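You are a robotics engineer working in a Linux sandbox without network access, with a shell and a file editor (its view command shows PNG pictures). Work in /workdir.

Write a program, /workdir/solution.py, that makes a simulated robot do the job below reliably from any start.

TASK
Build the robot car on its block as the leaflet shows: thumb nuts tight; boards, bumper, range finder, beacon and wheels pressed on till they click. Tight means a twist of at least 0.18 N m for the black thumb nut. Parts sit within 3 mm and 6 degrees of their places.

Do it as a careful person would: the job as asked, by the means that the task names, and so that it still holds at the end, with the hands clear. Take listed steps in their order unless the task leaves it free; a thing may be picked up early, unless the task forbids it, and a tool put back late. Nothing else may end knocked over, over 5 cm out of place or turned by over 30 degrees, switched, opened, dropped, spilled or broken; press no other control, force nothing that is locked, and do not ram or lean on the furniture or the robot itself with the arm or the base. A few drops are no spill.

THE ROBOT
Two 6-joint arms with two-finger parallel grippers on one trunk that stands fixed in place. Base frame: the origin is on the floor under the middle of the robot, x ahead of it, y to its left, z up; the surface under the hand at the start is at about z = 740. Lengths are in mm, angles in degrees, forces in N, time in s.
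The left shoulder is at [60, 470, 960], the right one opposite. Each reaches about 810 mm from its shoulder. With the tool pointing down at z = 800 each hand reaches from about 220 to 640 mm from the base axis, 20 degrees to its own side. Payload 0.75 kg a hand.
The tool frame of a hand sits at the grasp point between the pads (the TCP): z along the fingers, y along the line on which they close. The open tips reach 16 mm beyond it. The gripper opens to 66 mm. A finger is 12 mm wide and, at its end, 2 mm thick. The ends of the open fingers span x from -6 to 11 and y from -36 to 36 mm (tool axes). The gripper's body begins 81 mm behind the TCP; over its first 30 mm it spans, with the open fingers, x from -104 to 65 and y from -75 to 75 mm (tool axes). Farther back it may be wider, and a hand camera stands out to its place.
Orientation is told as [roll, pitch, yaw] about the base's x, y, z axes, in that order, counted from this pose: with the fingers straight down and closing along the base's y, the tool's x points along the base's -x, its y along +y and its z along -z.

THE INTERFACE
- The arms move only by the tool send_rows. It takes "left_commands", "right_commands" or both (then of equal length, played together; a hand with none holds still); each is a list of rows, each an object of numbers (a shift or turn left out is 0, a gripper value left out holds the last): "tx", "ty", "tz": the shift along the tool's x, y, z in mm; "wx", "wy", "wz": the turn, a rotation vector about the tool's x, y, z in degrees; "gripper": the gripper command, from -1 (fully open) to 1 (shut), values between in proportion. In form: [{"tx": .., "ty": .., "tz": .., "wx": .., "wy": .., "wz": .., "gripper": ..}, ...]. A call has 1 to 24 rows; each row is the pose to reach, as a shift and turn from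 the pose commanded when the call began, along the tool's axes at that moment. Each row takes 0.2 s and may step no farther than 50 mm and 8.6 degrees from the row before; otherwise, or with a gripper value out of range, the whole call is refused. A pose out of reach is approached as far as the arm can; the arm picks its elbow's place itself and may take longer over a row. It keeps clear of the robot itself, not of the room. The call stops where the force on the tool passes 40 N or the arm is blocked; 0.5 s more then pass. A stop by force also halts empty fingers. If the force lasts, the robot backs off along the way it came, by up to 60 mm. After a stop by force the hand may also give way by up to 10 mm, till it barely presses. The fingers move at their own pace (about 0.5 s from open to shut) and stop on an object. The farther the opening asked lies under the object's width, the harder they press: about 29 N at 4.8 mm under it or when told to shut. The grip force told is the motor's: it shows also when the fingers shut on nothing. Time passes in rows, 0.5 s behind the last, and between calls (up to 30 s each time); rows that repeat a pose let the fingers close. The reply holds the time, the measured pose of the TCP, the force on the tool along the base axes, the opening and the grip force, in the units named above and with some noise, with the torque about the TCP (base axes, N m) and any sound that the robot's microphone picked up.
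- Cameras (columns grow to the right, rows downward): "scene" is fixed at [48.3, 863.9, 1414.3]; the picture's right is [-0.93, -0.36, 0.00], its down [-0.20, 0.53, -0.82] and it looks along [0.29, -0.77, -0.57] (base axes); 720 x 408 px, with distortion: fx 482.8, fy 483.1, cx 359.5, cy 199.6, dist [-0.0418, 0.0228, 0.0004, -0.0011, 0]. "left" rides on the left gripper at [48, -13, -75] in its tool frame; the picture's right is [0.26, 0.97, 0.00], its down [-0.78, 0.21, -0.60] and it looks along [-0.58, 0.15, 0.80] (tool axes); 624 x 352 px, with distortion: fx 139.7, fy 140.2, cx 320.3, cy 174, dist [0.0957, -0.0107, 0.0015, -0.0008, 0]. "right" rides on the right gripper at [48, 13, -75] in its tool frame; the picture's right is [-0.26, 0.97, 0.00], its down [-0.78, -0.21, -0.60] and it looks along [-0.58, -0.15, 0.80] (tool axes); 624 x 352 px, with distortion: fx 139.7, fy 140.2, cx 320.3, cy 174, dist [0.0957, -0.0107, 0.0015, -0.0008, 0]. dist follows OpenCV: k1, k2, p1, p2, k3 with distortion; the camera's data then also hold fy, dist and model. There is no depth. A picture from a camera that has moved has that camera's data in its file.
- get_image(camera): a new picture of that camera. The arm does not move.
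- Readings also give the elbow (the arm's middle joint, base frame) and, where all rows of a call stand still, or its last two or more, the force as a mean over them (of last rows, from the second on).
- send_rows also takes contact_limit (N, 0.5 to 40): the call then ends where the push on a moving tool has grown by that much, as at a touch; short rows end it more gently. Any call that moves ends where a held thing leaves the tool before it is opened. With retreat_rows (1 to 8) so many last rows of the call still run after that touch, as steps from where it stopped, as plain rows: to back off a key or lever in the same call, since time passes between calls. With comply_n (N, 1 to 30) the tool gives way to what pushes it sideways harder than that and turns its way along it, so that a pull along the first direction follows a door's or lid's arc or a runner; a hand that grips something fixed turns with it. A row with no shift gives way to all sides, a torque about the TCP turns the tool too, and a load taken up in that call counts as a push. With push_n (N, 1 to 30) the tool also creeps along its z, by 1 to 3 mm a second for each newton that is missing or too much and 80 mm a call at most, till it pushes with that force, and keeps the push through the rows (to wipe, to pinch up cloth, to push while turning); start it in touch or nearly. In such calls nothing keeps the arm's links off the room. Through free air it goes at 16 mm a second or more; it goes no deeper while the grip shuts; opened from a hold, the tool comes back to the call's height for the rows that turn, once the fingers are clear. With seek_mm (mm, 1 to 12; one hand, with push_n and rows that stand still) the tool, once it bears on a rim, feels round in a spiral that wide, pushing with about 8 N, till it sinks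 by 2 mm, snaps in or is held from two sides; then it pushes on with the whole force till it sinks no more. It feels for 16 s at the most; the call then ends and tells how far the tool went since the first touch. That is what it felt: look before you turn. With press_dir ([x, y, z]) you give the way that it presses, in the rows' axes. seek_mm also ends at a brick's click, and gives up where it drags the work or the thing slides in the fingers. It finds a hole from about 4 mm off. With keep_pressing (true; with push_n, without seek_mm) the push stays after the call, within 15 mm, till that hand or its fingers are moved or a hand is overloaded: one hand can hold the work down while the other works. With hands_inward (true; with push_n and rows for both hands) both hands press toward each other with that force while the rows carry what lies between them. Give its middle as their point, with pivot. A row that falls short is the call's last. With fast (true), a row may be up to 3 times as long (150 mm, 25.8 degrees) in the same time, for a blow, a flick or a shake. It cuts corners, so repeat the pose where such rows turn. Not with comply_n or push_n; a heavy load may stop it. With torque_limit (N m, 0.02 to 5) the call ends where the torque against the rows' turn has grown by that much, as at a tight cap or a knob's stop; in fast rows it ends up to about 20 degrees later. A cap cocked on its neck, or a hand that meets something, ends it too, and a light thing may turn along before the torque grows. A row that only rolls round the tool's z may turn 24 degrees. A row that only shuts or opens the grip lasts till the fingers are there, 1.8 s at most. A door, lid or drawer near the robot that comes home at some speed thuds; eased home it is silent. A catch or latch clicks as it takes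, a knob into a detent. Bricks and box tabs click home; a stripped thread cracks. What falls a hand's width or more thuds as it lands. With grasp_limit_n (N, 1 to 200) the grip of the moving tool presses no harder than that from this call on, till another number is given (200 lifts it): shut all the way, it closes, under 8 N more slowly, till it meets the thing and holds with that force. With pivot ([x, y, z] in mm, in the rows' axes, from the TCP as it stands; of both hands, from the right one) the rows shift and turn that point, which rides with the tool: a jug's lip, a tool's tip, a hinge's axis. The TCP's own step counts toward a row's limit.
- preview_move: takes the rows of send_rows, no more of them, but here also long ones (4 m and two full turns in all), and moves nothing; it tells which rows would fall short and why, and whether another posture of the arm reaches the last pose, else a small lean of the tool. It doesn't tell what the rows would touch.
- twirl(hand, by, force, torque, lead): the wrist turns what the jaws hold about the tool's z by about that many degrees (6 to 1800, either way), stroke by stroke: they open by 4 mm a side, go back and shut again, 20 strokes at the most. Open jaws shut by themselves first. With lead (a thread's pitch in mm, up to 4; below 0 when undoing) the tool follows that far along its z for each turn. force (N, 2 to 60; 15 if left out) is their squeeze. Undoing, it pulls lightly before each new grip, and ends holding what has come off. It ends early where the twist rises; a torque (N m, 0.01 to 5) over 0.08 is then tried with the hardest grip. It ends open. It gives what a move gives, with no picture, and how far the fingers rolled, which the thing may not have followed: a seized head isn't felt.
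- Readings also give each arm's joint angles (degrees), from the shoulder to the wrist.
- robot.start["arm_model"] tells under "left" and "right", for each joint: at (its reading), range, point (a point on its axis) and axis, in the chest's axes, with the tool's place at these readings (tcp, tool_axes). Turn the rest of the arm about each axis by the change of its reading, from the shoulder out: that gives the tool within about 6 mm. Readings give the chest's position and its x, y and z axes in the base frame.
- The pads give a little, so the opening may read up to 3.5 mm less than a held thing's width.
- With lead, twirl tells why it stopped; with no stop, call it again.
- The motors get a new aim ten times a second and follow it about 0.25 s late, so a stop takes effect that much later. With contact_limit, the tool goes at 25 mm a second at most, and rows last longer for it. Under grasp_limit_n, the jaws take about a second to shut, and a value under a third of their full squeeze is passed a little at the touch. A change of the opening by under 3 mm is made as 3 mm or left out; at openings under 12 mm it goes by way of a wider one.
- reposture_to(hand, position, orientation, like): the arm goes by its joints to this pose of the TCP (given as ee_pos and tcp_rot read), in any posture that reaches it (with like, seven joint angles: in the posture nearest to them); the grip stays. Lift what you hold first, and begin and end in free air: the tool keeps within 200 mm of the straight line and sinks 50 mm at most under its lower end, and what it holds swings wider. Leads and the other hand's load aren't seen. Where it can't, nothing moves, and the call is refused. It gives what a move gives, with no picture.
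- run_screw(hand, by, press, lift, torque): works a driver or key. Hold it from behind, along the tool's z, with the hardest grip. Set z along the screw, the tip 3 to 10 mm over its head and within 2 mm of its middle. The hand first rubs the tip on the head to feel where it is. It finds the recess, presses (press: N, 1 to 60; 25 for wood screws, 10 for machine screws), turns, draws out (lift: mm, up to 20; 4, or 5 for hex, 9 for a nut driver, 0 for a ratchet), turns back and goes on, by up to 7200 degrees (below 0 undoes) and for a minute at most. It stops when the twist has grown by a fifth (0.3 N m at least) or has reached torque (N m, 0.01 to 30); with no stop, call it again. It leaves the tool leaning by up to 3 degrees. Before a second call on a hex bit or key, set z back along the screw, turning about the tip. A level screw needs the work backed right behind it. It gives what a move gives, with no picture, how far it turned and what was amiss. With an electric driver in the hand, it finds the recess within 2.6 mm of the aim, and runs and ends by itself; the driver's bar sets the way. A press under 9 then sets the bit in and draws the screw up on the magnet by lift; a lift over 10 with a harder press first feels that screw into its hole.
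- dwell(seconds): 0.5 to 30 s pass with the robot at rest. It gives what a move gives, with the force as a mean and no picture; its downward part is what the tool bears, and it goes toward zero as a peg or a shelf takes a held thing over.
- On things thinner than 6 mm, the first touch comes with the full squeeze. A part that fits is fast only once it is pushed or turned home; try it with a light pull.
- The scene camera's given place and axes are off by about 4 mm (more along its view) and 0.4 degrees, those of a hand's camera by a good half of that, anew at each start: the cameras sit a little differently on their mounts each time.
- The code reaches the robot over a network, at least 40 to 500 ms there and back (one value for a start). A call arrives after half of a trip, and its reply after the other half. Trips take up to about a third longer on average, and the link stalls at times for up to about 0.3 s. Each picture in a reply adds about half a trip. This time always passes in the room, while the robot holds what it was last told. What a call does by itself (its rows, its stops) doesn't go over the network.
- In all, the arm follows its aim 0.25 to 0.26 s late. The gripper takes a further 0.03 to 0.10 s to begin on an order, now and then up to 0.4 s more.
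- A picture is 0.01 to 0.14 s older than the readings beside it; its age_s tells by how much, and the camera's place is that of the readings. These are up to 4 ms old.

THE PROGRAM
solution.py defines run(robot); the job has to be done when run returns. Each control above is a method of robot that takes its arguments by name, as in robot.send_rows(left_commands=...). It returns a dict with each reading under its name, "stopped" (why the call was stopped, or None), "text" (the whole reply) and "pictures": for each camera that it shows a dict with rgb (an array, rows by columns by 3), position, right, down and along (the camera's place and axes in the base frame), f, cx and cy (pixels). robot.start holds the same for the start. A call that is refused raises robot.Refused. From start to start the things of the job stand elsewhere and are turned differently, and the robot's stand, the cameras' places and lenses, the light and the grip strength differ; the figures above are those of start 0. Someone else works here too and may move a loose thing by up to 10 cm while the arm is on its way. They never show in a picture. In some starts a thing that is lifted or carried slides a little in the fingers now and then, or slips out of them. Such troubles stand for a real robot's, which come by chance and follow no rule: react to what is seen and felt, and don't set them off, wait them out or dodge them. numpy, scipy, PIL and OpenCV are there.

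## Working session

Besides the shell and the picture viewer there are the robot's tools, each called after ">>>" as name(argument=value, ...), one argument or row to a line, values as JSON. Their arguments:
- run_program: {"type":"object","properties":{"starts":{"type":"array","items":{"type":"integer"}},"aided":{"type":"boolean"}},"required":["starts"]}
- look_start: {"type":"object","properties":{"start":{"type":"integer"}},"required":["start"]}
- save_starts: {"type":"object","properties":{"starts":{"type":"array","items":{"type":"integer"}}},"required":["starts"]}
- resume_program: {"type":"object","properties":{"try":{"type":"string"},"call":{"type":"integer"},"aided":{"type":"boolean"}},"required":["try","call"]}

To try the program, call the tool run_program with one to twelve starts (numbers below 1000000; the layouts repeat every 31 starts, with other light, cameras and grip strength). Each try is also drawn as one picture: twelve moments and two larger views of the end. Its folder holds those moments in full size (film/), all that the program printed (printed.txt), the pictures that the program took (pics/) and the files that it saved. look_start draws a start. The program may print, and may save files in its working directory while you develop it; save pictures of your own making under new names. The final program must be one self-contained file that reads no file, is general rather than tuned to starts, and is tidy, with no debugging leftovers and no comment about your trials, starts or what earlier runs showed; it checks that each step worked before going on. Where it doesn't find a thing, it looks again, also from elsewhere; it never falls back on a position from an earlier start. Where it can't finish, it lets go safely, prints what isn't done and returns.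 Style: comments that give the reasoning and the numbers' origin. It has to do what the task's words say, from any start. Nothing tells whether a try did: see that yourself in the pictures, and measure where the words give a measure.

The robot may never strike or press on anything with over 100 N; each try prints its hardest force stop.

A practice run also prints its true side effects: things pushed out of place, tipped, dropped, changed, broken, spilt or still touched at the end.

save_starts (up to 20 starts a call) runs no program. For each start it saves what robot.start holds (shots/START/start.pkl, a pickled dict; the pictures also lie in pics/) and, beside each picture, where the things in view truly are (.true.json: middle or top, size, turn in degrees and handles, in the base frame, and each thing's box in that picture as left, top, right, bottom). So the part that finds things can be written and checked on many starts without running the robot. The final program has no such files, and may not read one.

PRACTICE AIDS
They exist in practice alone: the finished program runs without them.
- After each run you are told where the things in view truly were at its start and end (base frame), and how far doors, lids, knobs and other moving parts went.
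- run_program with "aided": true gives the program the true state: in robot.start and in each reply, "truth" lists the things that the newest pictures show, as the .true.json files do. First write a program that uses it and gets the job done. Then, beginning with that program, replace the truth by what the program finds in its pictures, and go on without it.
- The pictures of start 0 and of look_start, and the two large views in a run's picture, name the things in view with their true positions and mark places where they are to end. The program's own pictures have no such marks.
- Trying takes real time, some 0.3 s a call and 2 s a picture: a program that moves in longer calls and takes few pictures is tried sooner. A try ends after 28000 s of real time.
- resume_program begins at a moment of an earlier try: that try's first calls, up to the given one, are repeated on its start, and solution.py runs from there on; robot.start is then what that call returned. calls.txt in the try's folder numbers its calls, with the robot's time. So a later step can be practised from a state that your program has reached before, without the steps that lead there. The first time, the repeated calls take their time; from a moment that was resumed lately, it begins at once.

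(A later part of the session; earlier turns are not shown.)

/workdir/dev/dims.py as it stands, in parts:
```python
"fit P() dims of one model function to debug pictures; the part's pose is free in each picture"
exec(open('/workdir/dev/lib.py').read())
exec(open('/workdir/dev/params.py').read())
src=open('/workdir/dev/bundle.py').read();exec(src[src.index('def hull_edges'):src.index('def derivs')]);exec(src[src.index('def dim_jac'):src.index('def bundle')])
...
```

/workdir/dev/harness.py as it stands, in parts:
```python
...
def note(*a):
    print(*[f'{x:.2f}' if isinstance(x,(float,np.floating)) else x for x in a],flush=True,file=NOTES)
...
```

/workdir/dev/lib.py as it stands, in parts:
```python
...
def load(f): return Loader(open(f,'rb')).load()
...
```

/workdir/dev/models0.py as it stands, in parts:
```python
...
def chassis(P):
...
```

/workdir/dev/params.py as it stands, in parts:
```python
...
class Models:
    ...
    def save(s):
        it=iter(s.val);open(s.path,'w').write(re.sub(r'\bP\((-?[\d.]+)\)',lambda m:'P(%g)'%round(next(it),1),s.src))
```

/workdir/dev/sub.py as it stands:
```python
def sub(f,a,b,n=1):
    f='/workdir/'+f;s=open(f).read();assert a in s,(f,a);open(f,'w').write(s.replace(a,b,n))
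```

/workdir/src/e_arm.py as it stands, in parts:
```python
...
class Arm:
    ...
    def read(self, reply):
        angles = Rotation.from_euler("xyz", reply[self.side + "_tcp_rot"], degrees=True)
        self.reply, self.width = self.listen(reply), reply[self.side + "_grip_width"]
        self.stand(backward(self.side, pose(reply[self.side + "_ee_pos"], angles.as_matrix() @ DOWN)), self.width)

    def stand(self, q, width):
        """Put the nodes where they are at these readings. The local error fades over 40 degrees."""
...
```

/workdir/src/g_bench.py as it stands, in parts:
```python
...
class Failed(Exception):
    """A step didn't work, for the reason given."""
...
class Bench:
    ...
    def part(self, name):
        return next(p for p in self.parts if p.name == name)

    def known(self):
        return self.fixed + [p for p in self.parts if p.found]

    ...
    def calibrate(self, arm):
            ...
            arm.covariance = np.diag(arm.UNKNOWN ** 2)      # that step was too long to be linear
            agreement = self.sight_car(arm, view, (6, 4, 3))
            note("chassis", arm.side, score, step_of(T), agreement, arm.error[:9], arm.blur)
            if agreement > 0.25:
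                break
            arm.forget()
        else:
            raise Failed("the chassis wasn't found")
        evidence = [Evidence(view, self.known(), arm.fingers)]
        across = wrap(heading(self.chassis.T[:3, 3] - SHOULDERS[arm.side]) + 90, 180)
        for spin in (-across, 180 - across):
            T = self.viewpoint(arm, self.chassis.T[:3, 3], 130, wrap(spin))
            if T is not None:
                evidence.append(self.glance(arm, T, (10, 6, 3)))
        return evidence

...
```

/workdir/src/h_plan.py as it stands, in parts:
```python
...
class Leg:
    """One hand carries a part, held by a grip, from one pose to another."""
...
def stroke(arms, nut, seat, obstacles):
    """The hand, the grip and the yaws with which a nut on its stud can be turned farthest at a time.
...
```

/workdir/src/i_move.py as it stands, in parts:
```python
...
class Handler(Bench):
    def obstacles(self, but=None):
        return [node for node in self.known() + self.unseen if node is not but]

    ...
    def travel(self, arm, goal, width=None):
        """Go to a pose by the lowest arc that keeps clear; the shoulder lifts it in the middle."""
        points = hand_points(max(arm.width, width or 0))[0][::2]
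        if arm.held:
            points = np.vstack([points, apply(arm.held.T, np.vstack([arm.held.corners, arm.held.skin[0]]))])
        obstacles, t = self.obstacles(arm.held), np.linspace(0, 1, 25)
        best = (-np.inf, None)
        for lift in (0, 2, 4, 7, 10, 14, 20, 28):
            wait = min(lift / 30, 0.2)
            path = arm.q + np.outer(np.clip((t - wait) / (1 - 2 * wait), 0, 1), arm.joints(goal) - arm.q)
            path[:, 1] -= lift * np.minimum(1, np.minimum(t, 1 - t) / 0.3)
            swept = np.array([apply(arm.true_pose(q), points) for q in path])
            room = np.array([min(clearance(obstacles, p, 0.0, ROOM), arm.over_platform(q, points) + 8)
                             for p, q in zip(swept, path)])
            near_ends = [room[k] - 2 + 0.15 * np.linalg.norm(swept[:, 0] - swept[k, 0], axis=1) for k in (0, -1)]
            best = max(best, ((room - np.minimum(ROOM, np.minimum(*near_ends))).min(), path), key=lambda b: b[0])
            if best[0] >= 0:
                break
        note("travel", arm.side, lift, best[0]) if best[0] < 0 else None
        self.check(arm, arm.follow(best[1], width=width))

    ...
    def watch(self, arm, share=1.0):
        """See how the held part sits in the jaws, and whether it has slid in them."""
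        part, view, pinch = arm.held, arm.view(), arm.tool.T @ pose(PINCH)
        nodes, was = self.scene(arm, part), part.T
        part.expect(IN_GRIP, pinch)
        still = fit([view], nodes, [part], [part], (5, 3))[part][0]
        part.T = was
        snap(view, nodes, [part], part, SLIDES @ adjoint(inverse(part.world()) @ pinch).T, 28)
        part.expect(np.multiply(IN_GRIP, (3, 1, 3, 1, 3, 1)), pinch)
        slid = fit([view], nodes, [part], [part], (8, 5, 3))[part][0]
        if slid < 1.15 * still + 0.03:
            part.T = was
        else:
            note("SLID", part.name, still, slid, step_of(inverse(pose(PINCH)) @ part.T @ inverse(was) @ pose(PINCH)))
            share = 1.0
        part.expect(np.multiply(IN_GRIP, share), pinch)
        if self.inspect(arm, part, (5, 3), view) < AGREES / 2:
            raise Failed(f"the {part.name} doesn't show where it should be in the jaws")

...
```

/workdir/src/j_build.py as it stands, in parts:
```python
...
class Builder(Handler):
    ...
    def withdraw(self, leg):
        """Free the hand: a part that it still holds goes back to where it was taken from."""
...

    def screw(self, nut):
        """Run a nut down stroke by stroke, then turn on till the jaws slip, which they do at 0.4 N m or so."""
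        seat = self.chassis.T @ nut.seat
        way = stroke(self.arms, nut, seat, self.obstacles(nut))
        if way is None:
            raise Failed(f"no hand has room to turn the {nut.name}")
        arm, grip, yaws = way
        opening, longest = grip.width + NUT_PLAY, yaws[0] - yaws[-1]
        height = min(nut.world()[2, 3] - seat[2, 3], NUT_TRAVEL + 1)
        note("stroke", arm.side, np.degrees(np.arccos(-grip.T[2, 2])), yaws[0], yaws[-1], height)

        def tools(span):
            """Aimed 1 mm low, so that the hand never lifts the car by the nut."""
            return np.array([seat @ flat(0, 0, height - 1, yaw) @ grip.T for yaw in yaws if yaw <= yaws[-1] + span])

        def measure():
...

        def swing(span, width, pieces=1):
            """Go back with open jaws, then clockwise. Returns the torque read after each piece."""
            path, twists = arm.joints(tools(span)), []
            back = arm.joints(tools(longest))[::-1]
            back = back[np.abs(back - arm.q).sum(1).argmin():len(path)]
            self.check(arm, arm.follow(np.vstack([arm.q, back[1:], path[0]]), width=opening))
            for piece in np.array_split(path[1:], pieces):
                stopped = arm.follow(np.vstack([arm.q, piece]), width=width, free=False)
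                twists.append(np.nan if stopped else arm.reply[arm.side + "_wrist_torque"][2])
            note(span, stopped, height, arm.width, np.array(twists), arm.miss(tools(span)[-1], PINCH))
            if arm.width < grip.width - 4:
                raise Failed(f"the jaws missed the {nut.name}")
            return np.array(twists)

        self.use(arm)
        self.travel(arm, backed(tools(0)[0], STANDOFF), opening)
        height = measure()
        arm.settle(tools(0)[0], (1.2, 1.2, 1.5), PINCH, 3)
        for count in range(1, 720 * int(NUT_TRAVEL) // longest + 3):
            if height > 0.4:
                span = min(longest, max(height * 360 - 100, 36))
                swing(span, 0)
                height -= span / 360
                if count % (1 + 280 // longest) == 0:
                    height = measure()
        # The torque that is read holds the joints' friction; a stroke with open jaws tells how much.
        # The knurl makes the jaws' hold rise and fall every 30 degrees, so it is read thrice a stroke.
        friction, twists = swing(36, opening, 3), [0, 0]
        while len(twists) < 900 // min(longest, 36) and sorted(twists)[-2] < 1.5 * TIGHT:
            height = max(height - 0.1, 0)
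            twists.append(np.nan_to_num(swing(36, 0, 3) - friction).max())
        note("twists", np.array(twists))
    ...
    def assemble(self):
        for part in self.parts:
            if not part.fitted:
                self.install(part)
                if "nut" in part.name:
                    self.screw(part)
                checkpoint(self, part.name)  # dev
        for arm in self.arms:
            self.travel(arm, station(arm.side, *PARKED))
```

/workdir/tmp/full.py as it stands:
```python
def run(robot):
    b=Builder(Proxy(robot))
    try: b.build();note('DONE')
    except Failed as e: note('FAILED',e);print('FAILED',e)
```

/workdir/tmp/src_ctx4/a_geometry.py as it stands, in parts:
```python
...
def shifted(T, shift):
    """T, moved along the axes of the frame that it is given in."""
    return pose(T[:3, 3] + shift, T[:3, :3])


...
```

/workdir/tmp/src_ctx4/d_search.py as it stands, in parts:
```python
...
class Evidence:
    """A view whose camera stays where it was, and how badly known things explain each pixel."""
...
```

View /workdir/tmp/a.png

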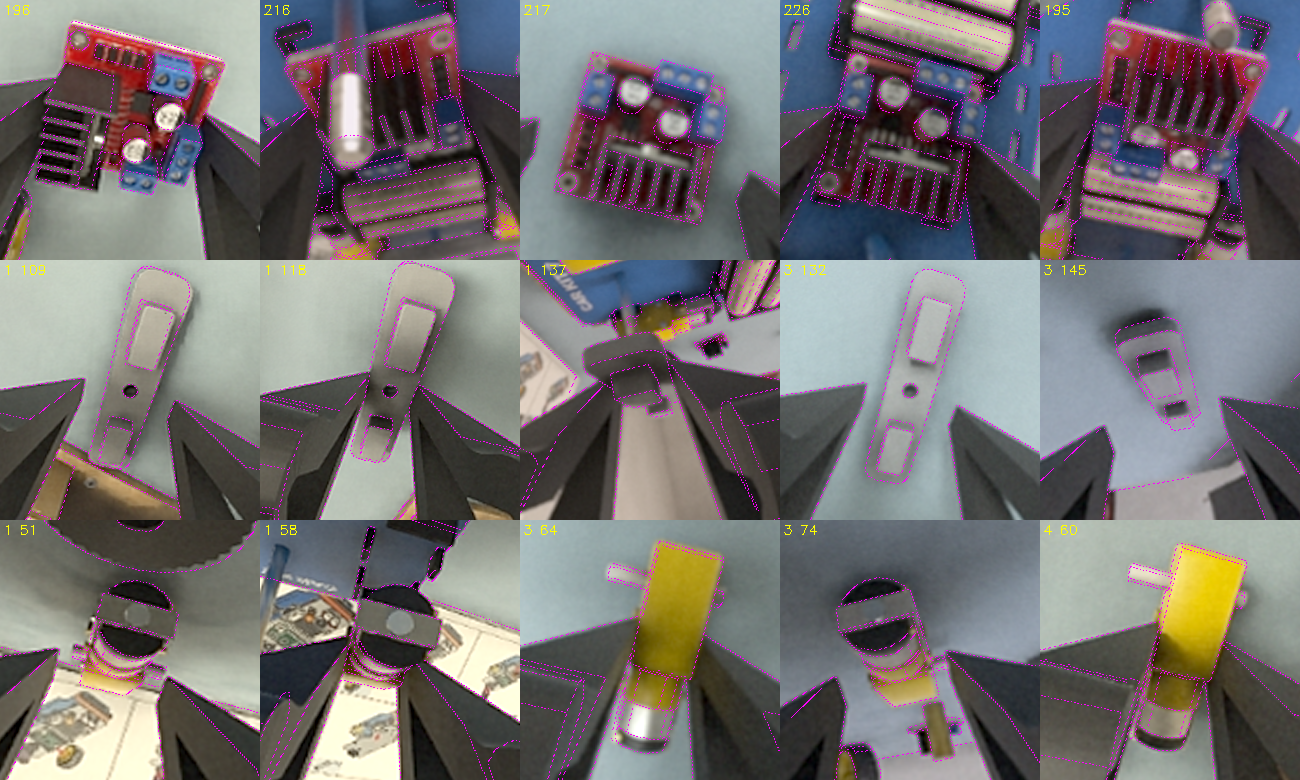

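```bash
cd /workdir && python - <<'E'
exec(open('/workdir/dev/lib.py').read());exec(open('/workdir/dev/params.py').read());exec(open('/workdir/dev/sub.py').read())
M=Models(globals());M.val[:]=np.load('/workdir/tmp/pv.npy');M.save()
sub('src/i_move.py','if slid < 1.15 * still + 0.03:','if slid < 1.3 * still + 0.05:')
sub('src/i_move.py','''        note("travel", arm.side, lift, best[0]) if best[0] < 0 else None''','''        note("travel", arm.side, best[0], arm.tool.T[:3, 3].round(), goal[:3, 3].round()) if best[0] < 0 else None''')
sub('src/g_bench.py','''        evidence = [Evidence(view, self.known(), arm.fingers)]
        across''','''        if arm is self.arms[0]:                # the search's coarse place needn't stay in the frame
            self.chassis.T = shifted(self.chassis.T, -arm.error[6:9] * (1, 1, 0))
            arm.error[6:8] = 0
            arm.stand(arm.q, arm.width)
        evidence = [Evidence(view, self.known(), arm.fingers)]
        across''')
sub('src/j_build.py','''        def swing(span, width, pieces=1):''','''        def swing(span, width, pieces=1, **options):''')
sub('src/j_build.py','width=width, free=False)','width=width, free=False, **options)')
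sub('src/j_build.py','''                swing(span, 0)
                height -= span / 360
''','''                if np.isnan(swing(span, 0, **({"torque_limit": 0.15} if height < 3 else {}))[0]):
                    break
                height -= span / 360
''')
sub('src/j_build.py','''                if "nut" in part.name:
                    self.screw(part)
''','''                if "nut" in part.name:
                    self.tighten(part)
''')
sub('src/j_build.py','''    def screw(self, nut):
        """Run a nut down stroke by stroke, then turn on till the jaws slip, which they do at 0.4 N m or so."""
        seat = self.chassis.T @ nut.seat
        way = stroke(self.arms, nut, seat, self.obstacles(nut))
        if way is None:
            raise Failed(f"no hand has room to turn the {nut.name}")
        arm, grip, yaws = way
''','''    def tighten(self, nut):
        way = stroke(self.arms, nut, self.chassis.T @ nut.seat, self.obstacles(nut))
        if way is None:
            raise Failed(f"no hand has room to turn the {nut.name}")
        for _ in range(3):
            try:
                return self.screw(nut, *way)
            except Failed as trouble:
                print(f"Trying again: {trouble}.")
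                note("TROUBLE", trouble)
                self.withdraw(Leg(way[0], way[1], None, None, True, 0))
        raise Failed(f"the {nut.name} isn't tight")

    def screw(self, nut, arm, grip, yaws):
        """Run a nut down stroke by stroke, then turn on till the jaws slip, which they do at 0.4 N m or so."""
        seat = self.chassis.T @ nut.seat
''')
sub('src/j_build.py','''            note(span, stopped, height''','''            note(span, stopped and stopped[:70], height''')
E
cat > dev/s.sh <<'E'
#!/bin/bash
# summary of the runs with this prefix (default: newest)
p=${1:-$(ls /workdir/runs | tail -1 | cut -c1-3)}
for d in /workdir/runs/${p}*; do echo "== $(basename $d) $(grep checkpoint $d/notes.txt | tail -1)"; grep -E "TROUBLE|FAILED|DONE|SLID|^room|^travel|^twists|FLIP" $d/notes.txt | cut -c1-140
awk '/^peck/{n++} /^placed/{printf "%s:%d ", substr($2,1,5), n; n=0} END{print ""}' $d/notes.txt; done
E
chmod +x dev/s.sh; python dev/build.py tmp/full.py
```

```text
2093 lines
```

>>> run_program(
  starts=[1,3,4,5],
)

```text
start 1: the program ran to its end; ended at 1639 s after 804 calls; force stops 0; side effects: none; picture: runs/045_start1/film.png
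truly, at the start (base frame, mm): drive motor middle [597.0, 78.0, 751.0], turned 173.0 degrees; drive motor middle [595.0, -166.0, 751.0], turned -10.0 degrees; motor clamp middle [421.0, 56.0, 749.0], turned -70.0 degrees; cell pack middle [320.0, 140.0, 755.0], turned 15.0 degrees; short spacer middle [264.0, 2.0, 746.0], turned 125.0 degrees; long spacer middle [532.0, -205.0, 760.0], turned 170.0 degrees; car deck middle [465.0, -426.0, 771.0], turned -91.0 degrees; purple battery middle [361.0, 229.0, 763.0], turned -107.0 degrees; kit wheel middle [592.0, 182.0, 773.0], turned 107.0 degrees; kit wheel middle [595.0, -281.0, 773.0], turned 76.0 degrees; driver board middle [504.0, 198.0, 755.0], turned 19.0 degrees; bumper middle [358.0, -141.0, 751.0], turned -128.0 degrees; black thumb nut middle [521.0, 74.0, 747.0], turned 122.0 degrees; black thumb nut middle [684.0, -313.0, 747.0], turned -119.0 degrees; kit breadboard middle [243.0, -217.0, 745.0], turned 14.0 degrees; controller board middle [503.0, -288.0, 750.0], turned -98.0 degrees
truly, at the end (base frame, mm): drive motor middle [569.0, -4.0, 795.0], turned 11.0 degrees; motor clamp middle [587.0, -49.0, 809.0], turned -92.0 degrees; cell pack middle [517.0, -50.0, 799.0], turned 90.0 degrees; long spacer middle [436.0, -49.0, 804.0], turned 145.0 degrees; car deck middle [511.0, -49.0, 834.0], turned -90.0 degrees; purple battery middle [613.0, -49.0, 850.0], turned 90.0 degrees; kit wheel middle [591.0, 20.0, 795.0], turned -180.0 degrees; kit wheel middle [591.0, -119.0, 795.0], turned 0.0 degrees; driver board middle [471.0, -49.0, 799.0], turned -91.0 degrees; bumper middle [408.0, -49.0, 794.0], turned -89.0 degrees; black thumb nut middle [437.0, -49.0, 835.0], turned -29.0 degrees; black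 thumb nut middle [587.0, -49.0, 834.0], turned 85.0 degrees; kit breadboard middle [476.0, -49.0, 832.0], turned 90.0 degrees; controller board middle [539.0, -50.0, 837.0], turned -90.0 degrees; range finder middle [407.0, -49.0, 842.0], turned -88.0 degrees; beacon middle [437.0, -79.0, 844.0], turned -170.0 degrees

start 3: the program ran to its end; ended at 1945 s after 863 calls; force stops 0; side effects: none; picture: runs/045_start3/film.png
truly, at the start (base frame, mm): drive motor middle [505.0, 70.0, 751.0], turned -155.0 degrees; drive motor middle [557.0, -218.0, 751.0], turned 9.0 degrees; motor clamp middle [380.0, 217.0, 749.0], turned 165.0 degrees; cell pack middle [481.0, 251.0, 755.0], turned 69.0 degrees; short spacer middle [560.0, -130.0, 746.0], turned -157.0 degrees; long spacer middle [503.0, 173.0, 760.0], turned -116.0 degrees; car deck middle [546.0, -458.0, 771.0], turned -66.0 degrees; purple battery middle [508.0, 345.0, 763.0], turned 5.0 degrees; kit wheel middle [658.0, 139.0, 773.0], turned 77.0 degrees; kit wheel middle [603.0, -292.0, 773.0], turned 123.0 degrees; driver board middle [596.0, 214.0, 755.0], turned -36.0 degrees; bumper middle [651.0, 312.0, 750.0], turned 18.0 degrees; black thumb nut middle [605.0, 36.0, 747.0], turned -139.0 degrees; black thumb nut middle [291.0, -42.0, 747.0], turned 111.0 degrees; kit breadboard middle [313.0, -138.0, 745.0], turned 83.0 degrees; controller board middle [458.0, -274.0, 750.0], turned -117.0 degrees
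truly, at the end (base frame, mm): drive motor middle [570.0, -5.0, 795.0], turned 71.0 degrees; drive motor middle [569.0, -94.0, 795.0], turned 105.0 degrees; motor clamp middle [587.0, -50.0, 810.0], turned 89.0 degrees; cell pack middle [517.0, -50.0, 799.0], turned 90.0 degrees; long spacer middle [437.0, -50.0, 804.0], turned -164.0 degrees; car deck middle [511.0, -50.0, 835.0], turned -90.0 degrees; purple battery middle [613.0, -50.0, 850.0], turned -90.0 degrees; kit wheel middle [591.0, 20.0, 795.0], turned -179.0 degrees; kit wheel middle [590.0, -120.0, 795.0], turned -1.0 degrees; driver board middle [471.0, -50.0, 799.0], turned -89.0 degrees; bumper middle [408.0, -49.0, 794.0], turned -91.0 degrees; black thumb nut middle [437.0, -49.0, 835.0], turned 118.0 degrees; black thumb nut middle [587.0, -50.0, 835.0], turned 156.0 degrees; kit breadboard middle [476.0, -49.0, 833.0], turned -90.0 degrees; controller board middle [539.0, -51.0, 838.0], turned -89.0 degrees; range finder middle [408.0, -49.0, 842.0], turned -90.0 degrees
Trying again: the left motor isn't where it was.

start 4: the program ran to its end; ended at 2136 s after 980 calls; force stops 0; side effects: none; picture: runs/045_start4/film.png
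truly, at the start (base frame, mm): drive motor middle [550.0, 125.0, 751.0], turned -154.0 degrees; drive motor middle [599.0, -192.0, 751.0], turned -1.0 degrees; motor clamp middle [527.0, 263.0, 749.0], turned -70.0 degrees; cell pack middle [229.0, 111.0, 755.0], turned 85.0 degrees; short spacer middle [305.0, 82.0, 746.0], turned -130.0 degrees; long spacer middle [431.0, -182.0, 760.0], turned 27.0 degrees; car deck middle [514.0, -429.0, 771.0], turned -92.0 degrees; purple battery middle [305.0, 323.0, 763.0], turned -142.0 degrees; kit wheel middle [487.0, 55.0, 773.0], turned 90.0 degrees; kit wheel middle [691.0, -242.0, 773.0], turned 91.0 degrees; driver board middle [494.0, 387.0, 755.0], turned 133.0 degrees; bumper middle [380.0, 87.0, 750.0], turned -92.0 degrees; black thumb nut middle [495.0, -144.0, 747.0], turned 128.0 degrees; black thumb nut middle [311.0, -299.0, 747.0], turned 150.0 degrees; kit breadboard middle [331.0, -158.0, 745.0], turned 135.0 degrees; controller board middle [497.0, -233.0, 750.0], turned 86.0 degrees
truly, at the end (base frame, mm): drive motor middle [570.0, -6.0, 795.0], turned 10.0 degrees; motor clamp middle [587.0, -50.0, 809.0], turned -94.0 degrees; cell pack middle [517.0, -50.0, 799.0], turned 90.0 degrees; long spacer middle [437.0, -50.0, 804.0], turned -43.0 degrees; car deck middle [512.0, -50.0, 834.0], turned -90.0 degrees; purple battery middle [614.0, -50.0, 850.0], turned 90.0 degrees; kit wheel middle [591.0, 19.0, 795.0], turned -180.0 degrees; kit wheel middle [591.0, -120.0, 795.0], turned 179.0 degrees; driver board middle [471.0, -50.0, 799.0], turned -90.0 degrees; bumper middle [408.0, -50.0, 794.0], turned -91.0 degrees; black thumb nut middle [437.0, -50.0, 835.0], turned 41.0 degrees; black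 thumb nut middle [587.0, -51.0, 834.0], turned 122.0 degrees; kit breadboard middle [476.0, -50.0, 832.0], turned -90.0 degrees; controller board middle [539.0, -51.0, 837.0], turned -90.0 degrees; range finder middle [408.0, -50.0, 842.0], turned -91.0 degrees; beacon middle [437.0, -80.0, 844.0], turned -85.0 degrees
Trying again: the cell pack isn't where it was.
Trying again: no grip on the cell pack has room.
Trying again: the cell pack doesn't go in.
Trying again: the left arm was stopped (out of reach).

start 5: the program crashed; ended at 1968 s after 831 calls; force stops 4, the hardest at 43 N; side effects: none; picture: runs/045_start5/film.png
truly, at the start (base frame, mm): drive motor middle [632.0, 171.0, 751.0], turned -161.0 degrees; drive motor middle [590.0, -53.0, 751.0], turned 5.0 degrees; motor clamp middle [348.0, 182.0, 749.0], turned -117.0 degrees; cell pack middle [430.0, 158.0, 755.0], turned -17.0 degrees; long spacer middle [455.0, 287.0, 760.0], turned -10.0 degrees; car deck middle [527.0, -312.0, 771.0], turned -90.0 degrees; purple battery middle [256.0, 290.0, 763.0], turned 4.0 degrees; kit wheel middle [621.0, 249.0, 773.0], turned 86.0 degrees; kit wheel middle [544.0, -186.0, 773.0], turned 114.0 degrees; driver board middle [483.0, 345.0, 755.0], turned -162.0 degrees; bumper middle [318.0, 435.0, 750.0], turned -152.0 degrees; black thumb nut middle [419.0, -183.0, 747.0], turned 155.0 degrees; black thumb nut middle [467.0, -32.0, 747.0], turned 123.0 degrees; kit breadboard middle [283.0, -128.0, 745.0], turned 151.0 degrees; controller board middle [313.0, -240.0, 750.0], turned -44.0 degrees; range finder middle [637.0, -420.0, 749.0], turned -125.0 degrees
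truly, at the end (base frame, mm): drive motor middle [569.0, 95.0, 795.0], turned 21.0 degrees; drive motor middle [569.0, 5.0, 795.0], turned 168.0 degrees; motor clamp middle [586.0, 50.0, 809.0], turned -88.0 degrees; long spacer middle [436.0, 50.0, 804.0], turned -48.0 degrees; car deck middle [511.0, 50.0, 834.0], turned -90.0 degrees; purple battery middle [612.0, 50.0, 850.0], turned -90.0 degrees; kit wheel middle [590.0, 120.0, 795.0], turned -180.0 degrees; kit wheel middle [544.0, -186.0, 773.0], turned 114.0 degrees; driver board middle [470.0, 50.0, 799.0], turned -90.0 degrees; bumper middle [407.0, 50.0, 794.0], turned -91.0 degrees; black thumb nut middle [586.0, 50.0, 834.0], turned 98.0 degrees; black thumb nut middle [436.0, 50.0, 835.0], turned 71.0 degrees; kit breadboard middle [475.0, 50.0, 832.0], turned -91.0 degrees; controller board middle [539.0, 49.0, 838.0], turned -90.0 degrees; range finder middle [407.0, 51.0, 842.0], turned -90.0 degrees; beacon middle [436.0, 20.0, 844.0], turned -156.0 degrees
Trying again: no grip on the left motor has room.
Trying again: the left motor isn't where it was.
Trying again: the right arm was stopped (stopped in row 2 (right hand): the force on the tool passed its limit at 40 N (the readings are from after the stop); the commanded pose is now the measured one).
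Trying again: the right arm was stopped (stopped in row 6 (right hand): the force on the tool passed its limit at 40 N (the readings are from after the stop); the commanded pose is now the measured one).
Trying again: the right arm was stopped (stopped in row 4 (right hand): the force on the tool passed its limit at 43 N (the readings are from after the stop); the commanded pose is now the measured one).
Trying again: the left arm was stopped (stopped in row 11 (left hand): the arm was blocked; the commanded pose is now the measured one).
Traceback (most recent call last):
  File "solution.py", line 2092, in run
    try: b.build();note('DONE')
         ~~~~~~~^^
  File "solution.py", line 1998, in build
    self.assemble()
    ~~~~~~~~~~~~~^^
  File "solution.py", line 2003, in assemble
    self.install(part)
    ~~~~~~~~~~~~^^^^^^
  File "solution.py", line 1794, in install
    self.look_for(part)
    ~~~~~~~~~~~~~^^^^^^
  File "solution.py", line 1685, in look_for
    agreement, fitted = self.judge(part, T, evidence)
                        ~~~~~~~~~~^^^^^^^^^^^^^^^^^^^
  File "solution.py", line 1368, in judge
    return max(fits, key=lambda f: f[0])
ValueError: max() iterable argument is empty
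```

```bash
cd /workdir; dev/s.sh
```

```text
== 045_start1 == checkpoint 802 right wheel
SLID motor clamp 0.16 0.32 [-1.73 -0.08  0.29  0.01 -0.12  0.64]
twists [0.   0.   0.05 0.05 0.06 0.06 0.06 0.06 0.06 0.05 0.06 0.05 0.11 0.21 0.47 0.47]
twists [0.   0.   0.06 0.1  0.05 0.08 0.07 0.06 0.06 0.09 0.07 0.07 0.08 0.11 0.07 0.14 0.15 0.28 0.29]
travel right -1.18 [ 489. -298.  775.] [527. -62. 863.]
DONE
left:1 right:1 cell:1 motor:1 bumpe:1 drive:1 long:1 short:1 deck:1 front:1 rear:1 contr:1 bread:1 batte:2 beaco:2 range:1 left:2 right:1 
== 045_start3 == checkpoint 861 right wheel
TROUBLE the left motor isn't where it was
travel left -5.03 [633. 312. 786.] [405. -32. 829.]
travel right -6.67 [ 555. -131.  781.] [580. -50. 875.]
twists [0.   0.   0.02 0.03 0.04 0.04 0.03 0.05 0.02 0.08 0.04 0.05 0.02 0.02 0.05 0.03 0.04 0.09 0.23 0.45 0.41]
twists [0.   0.   0.23 0.21 0.21 0.24 0.21 0.31 0.23 0.28]
travel right -2.61 [ 372. -136.  782.] [435. -87. 877.]
DONE
left:1 right:2 cell:1 motor:2 bumpe:1 drive:1 long:1 short:1 deck:1 front:1 rear:1 contr:1 bread:1 batte:18 beaco:1 range:1 left:1 right:1 
== 045_start4 == checkpoint 978 right wheel
TROUBLE the cell pack isn't where it was
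TROUBLE no grip on the cell pack has room
TROUBLE the cell pack doesn't go in
twists [0.   0.   0.08 0.06 0.06 0.09 0.06 0.06 0.04 0.11 0.08 0.06 0.29 0.45]
twists [ 0.    0.    0.06  0.    0.05  0.03  0.02 -0.01  0.03  0.04  0.07  0.09  0.05  0.05  0.1   0.22  0.21  0.38  0.37]
travel left -0.01 [484.  66. 840.] [567.  50. 834.]
TROUBLE the left arm was stopped (out of reach)
travel right -3.97 [ 668. -233.  827.] [ 565. -131.  829.]
DONE
left:1 right:1 cell:19 motor:1 bumpe:1 drive:1 long:1 short:1 deck:1 front:1 rear:1 contr:1 bread:1 batte:10 beaco:1 range:1 left:1 right:1 
== 045_start5 == checkpoint 802 range finder
TROUBLE no grip on the left motor has room
TROUBLE the left motor isn't where it was
travel right -4.45 [461. -37. 784.] [430.  46. 878.]
twists [0.   0.   0.43 0.42]
twists [0.   0.   0.12 0.08 0.08 0.05 0.06 0.09 0.07 0.14 0.1  0.11 0.12 0.18 0.16 0.28 0.43]
TROUBLE the right arm was stopped (stopped in row 2 (right hand): the force on the tool passed its limit at 40 N (the readings are from afte
TROUBLE the right arm was stopped (stopped in row 6 (right hand): the force on the tool passed its limit at 40 N (the readings are from afte
TROUBLE the right arm was stopped (stopped in row 4 (right hand): the force on the tool passed its limit at 43 N (the readings are from afte
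TROUBLE the left arm was stopped (stopped in row 11 (left hand): the arm was blocked; the commanded pose is now the measured one)
left:1 right:1 cell:1 motor:1 bumpe:1 drive:1 long:1 short:1 deck:1 front:1 rear:1 contr:4 bread:1 batte:1 beaco:1 range:1 
```

```bash
cd /workdir && wc -l src/*.py dev/*.py
```

```text
   150 src/a_geometry.py
   224 src/b_models.py
   267 src/c_vision.py
   145 src/d_search.py
   273 src/e_arm.py
   118 src/f_kit.py
   226 src/g_bench.py
   174 src/h_plan.py
   192 src/i_move.py
   239 src/j_build.py
    83 dev/base.py
    37 dev/base0.py
     6 dev/build.py
   108 dev/bundle.py
   145 dev/collect6.py
    27 dev/det.py
    29 dev/dims.py
    77 dev/harness.py
    23 dev/kin0.py
    10 dev/kinerr.py
    74 dev/lib.py
    21 dev/models0.py
     3 dev/ov.py
    10 dev/params.py
     2 dev/sub.py
    39 dev/view.py
    38 dev/vv.py
  2740 total
```

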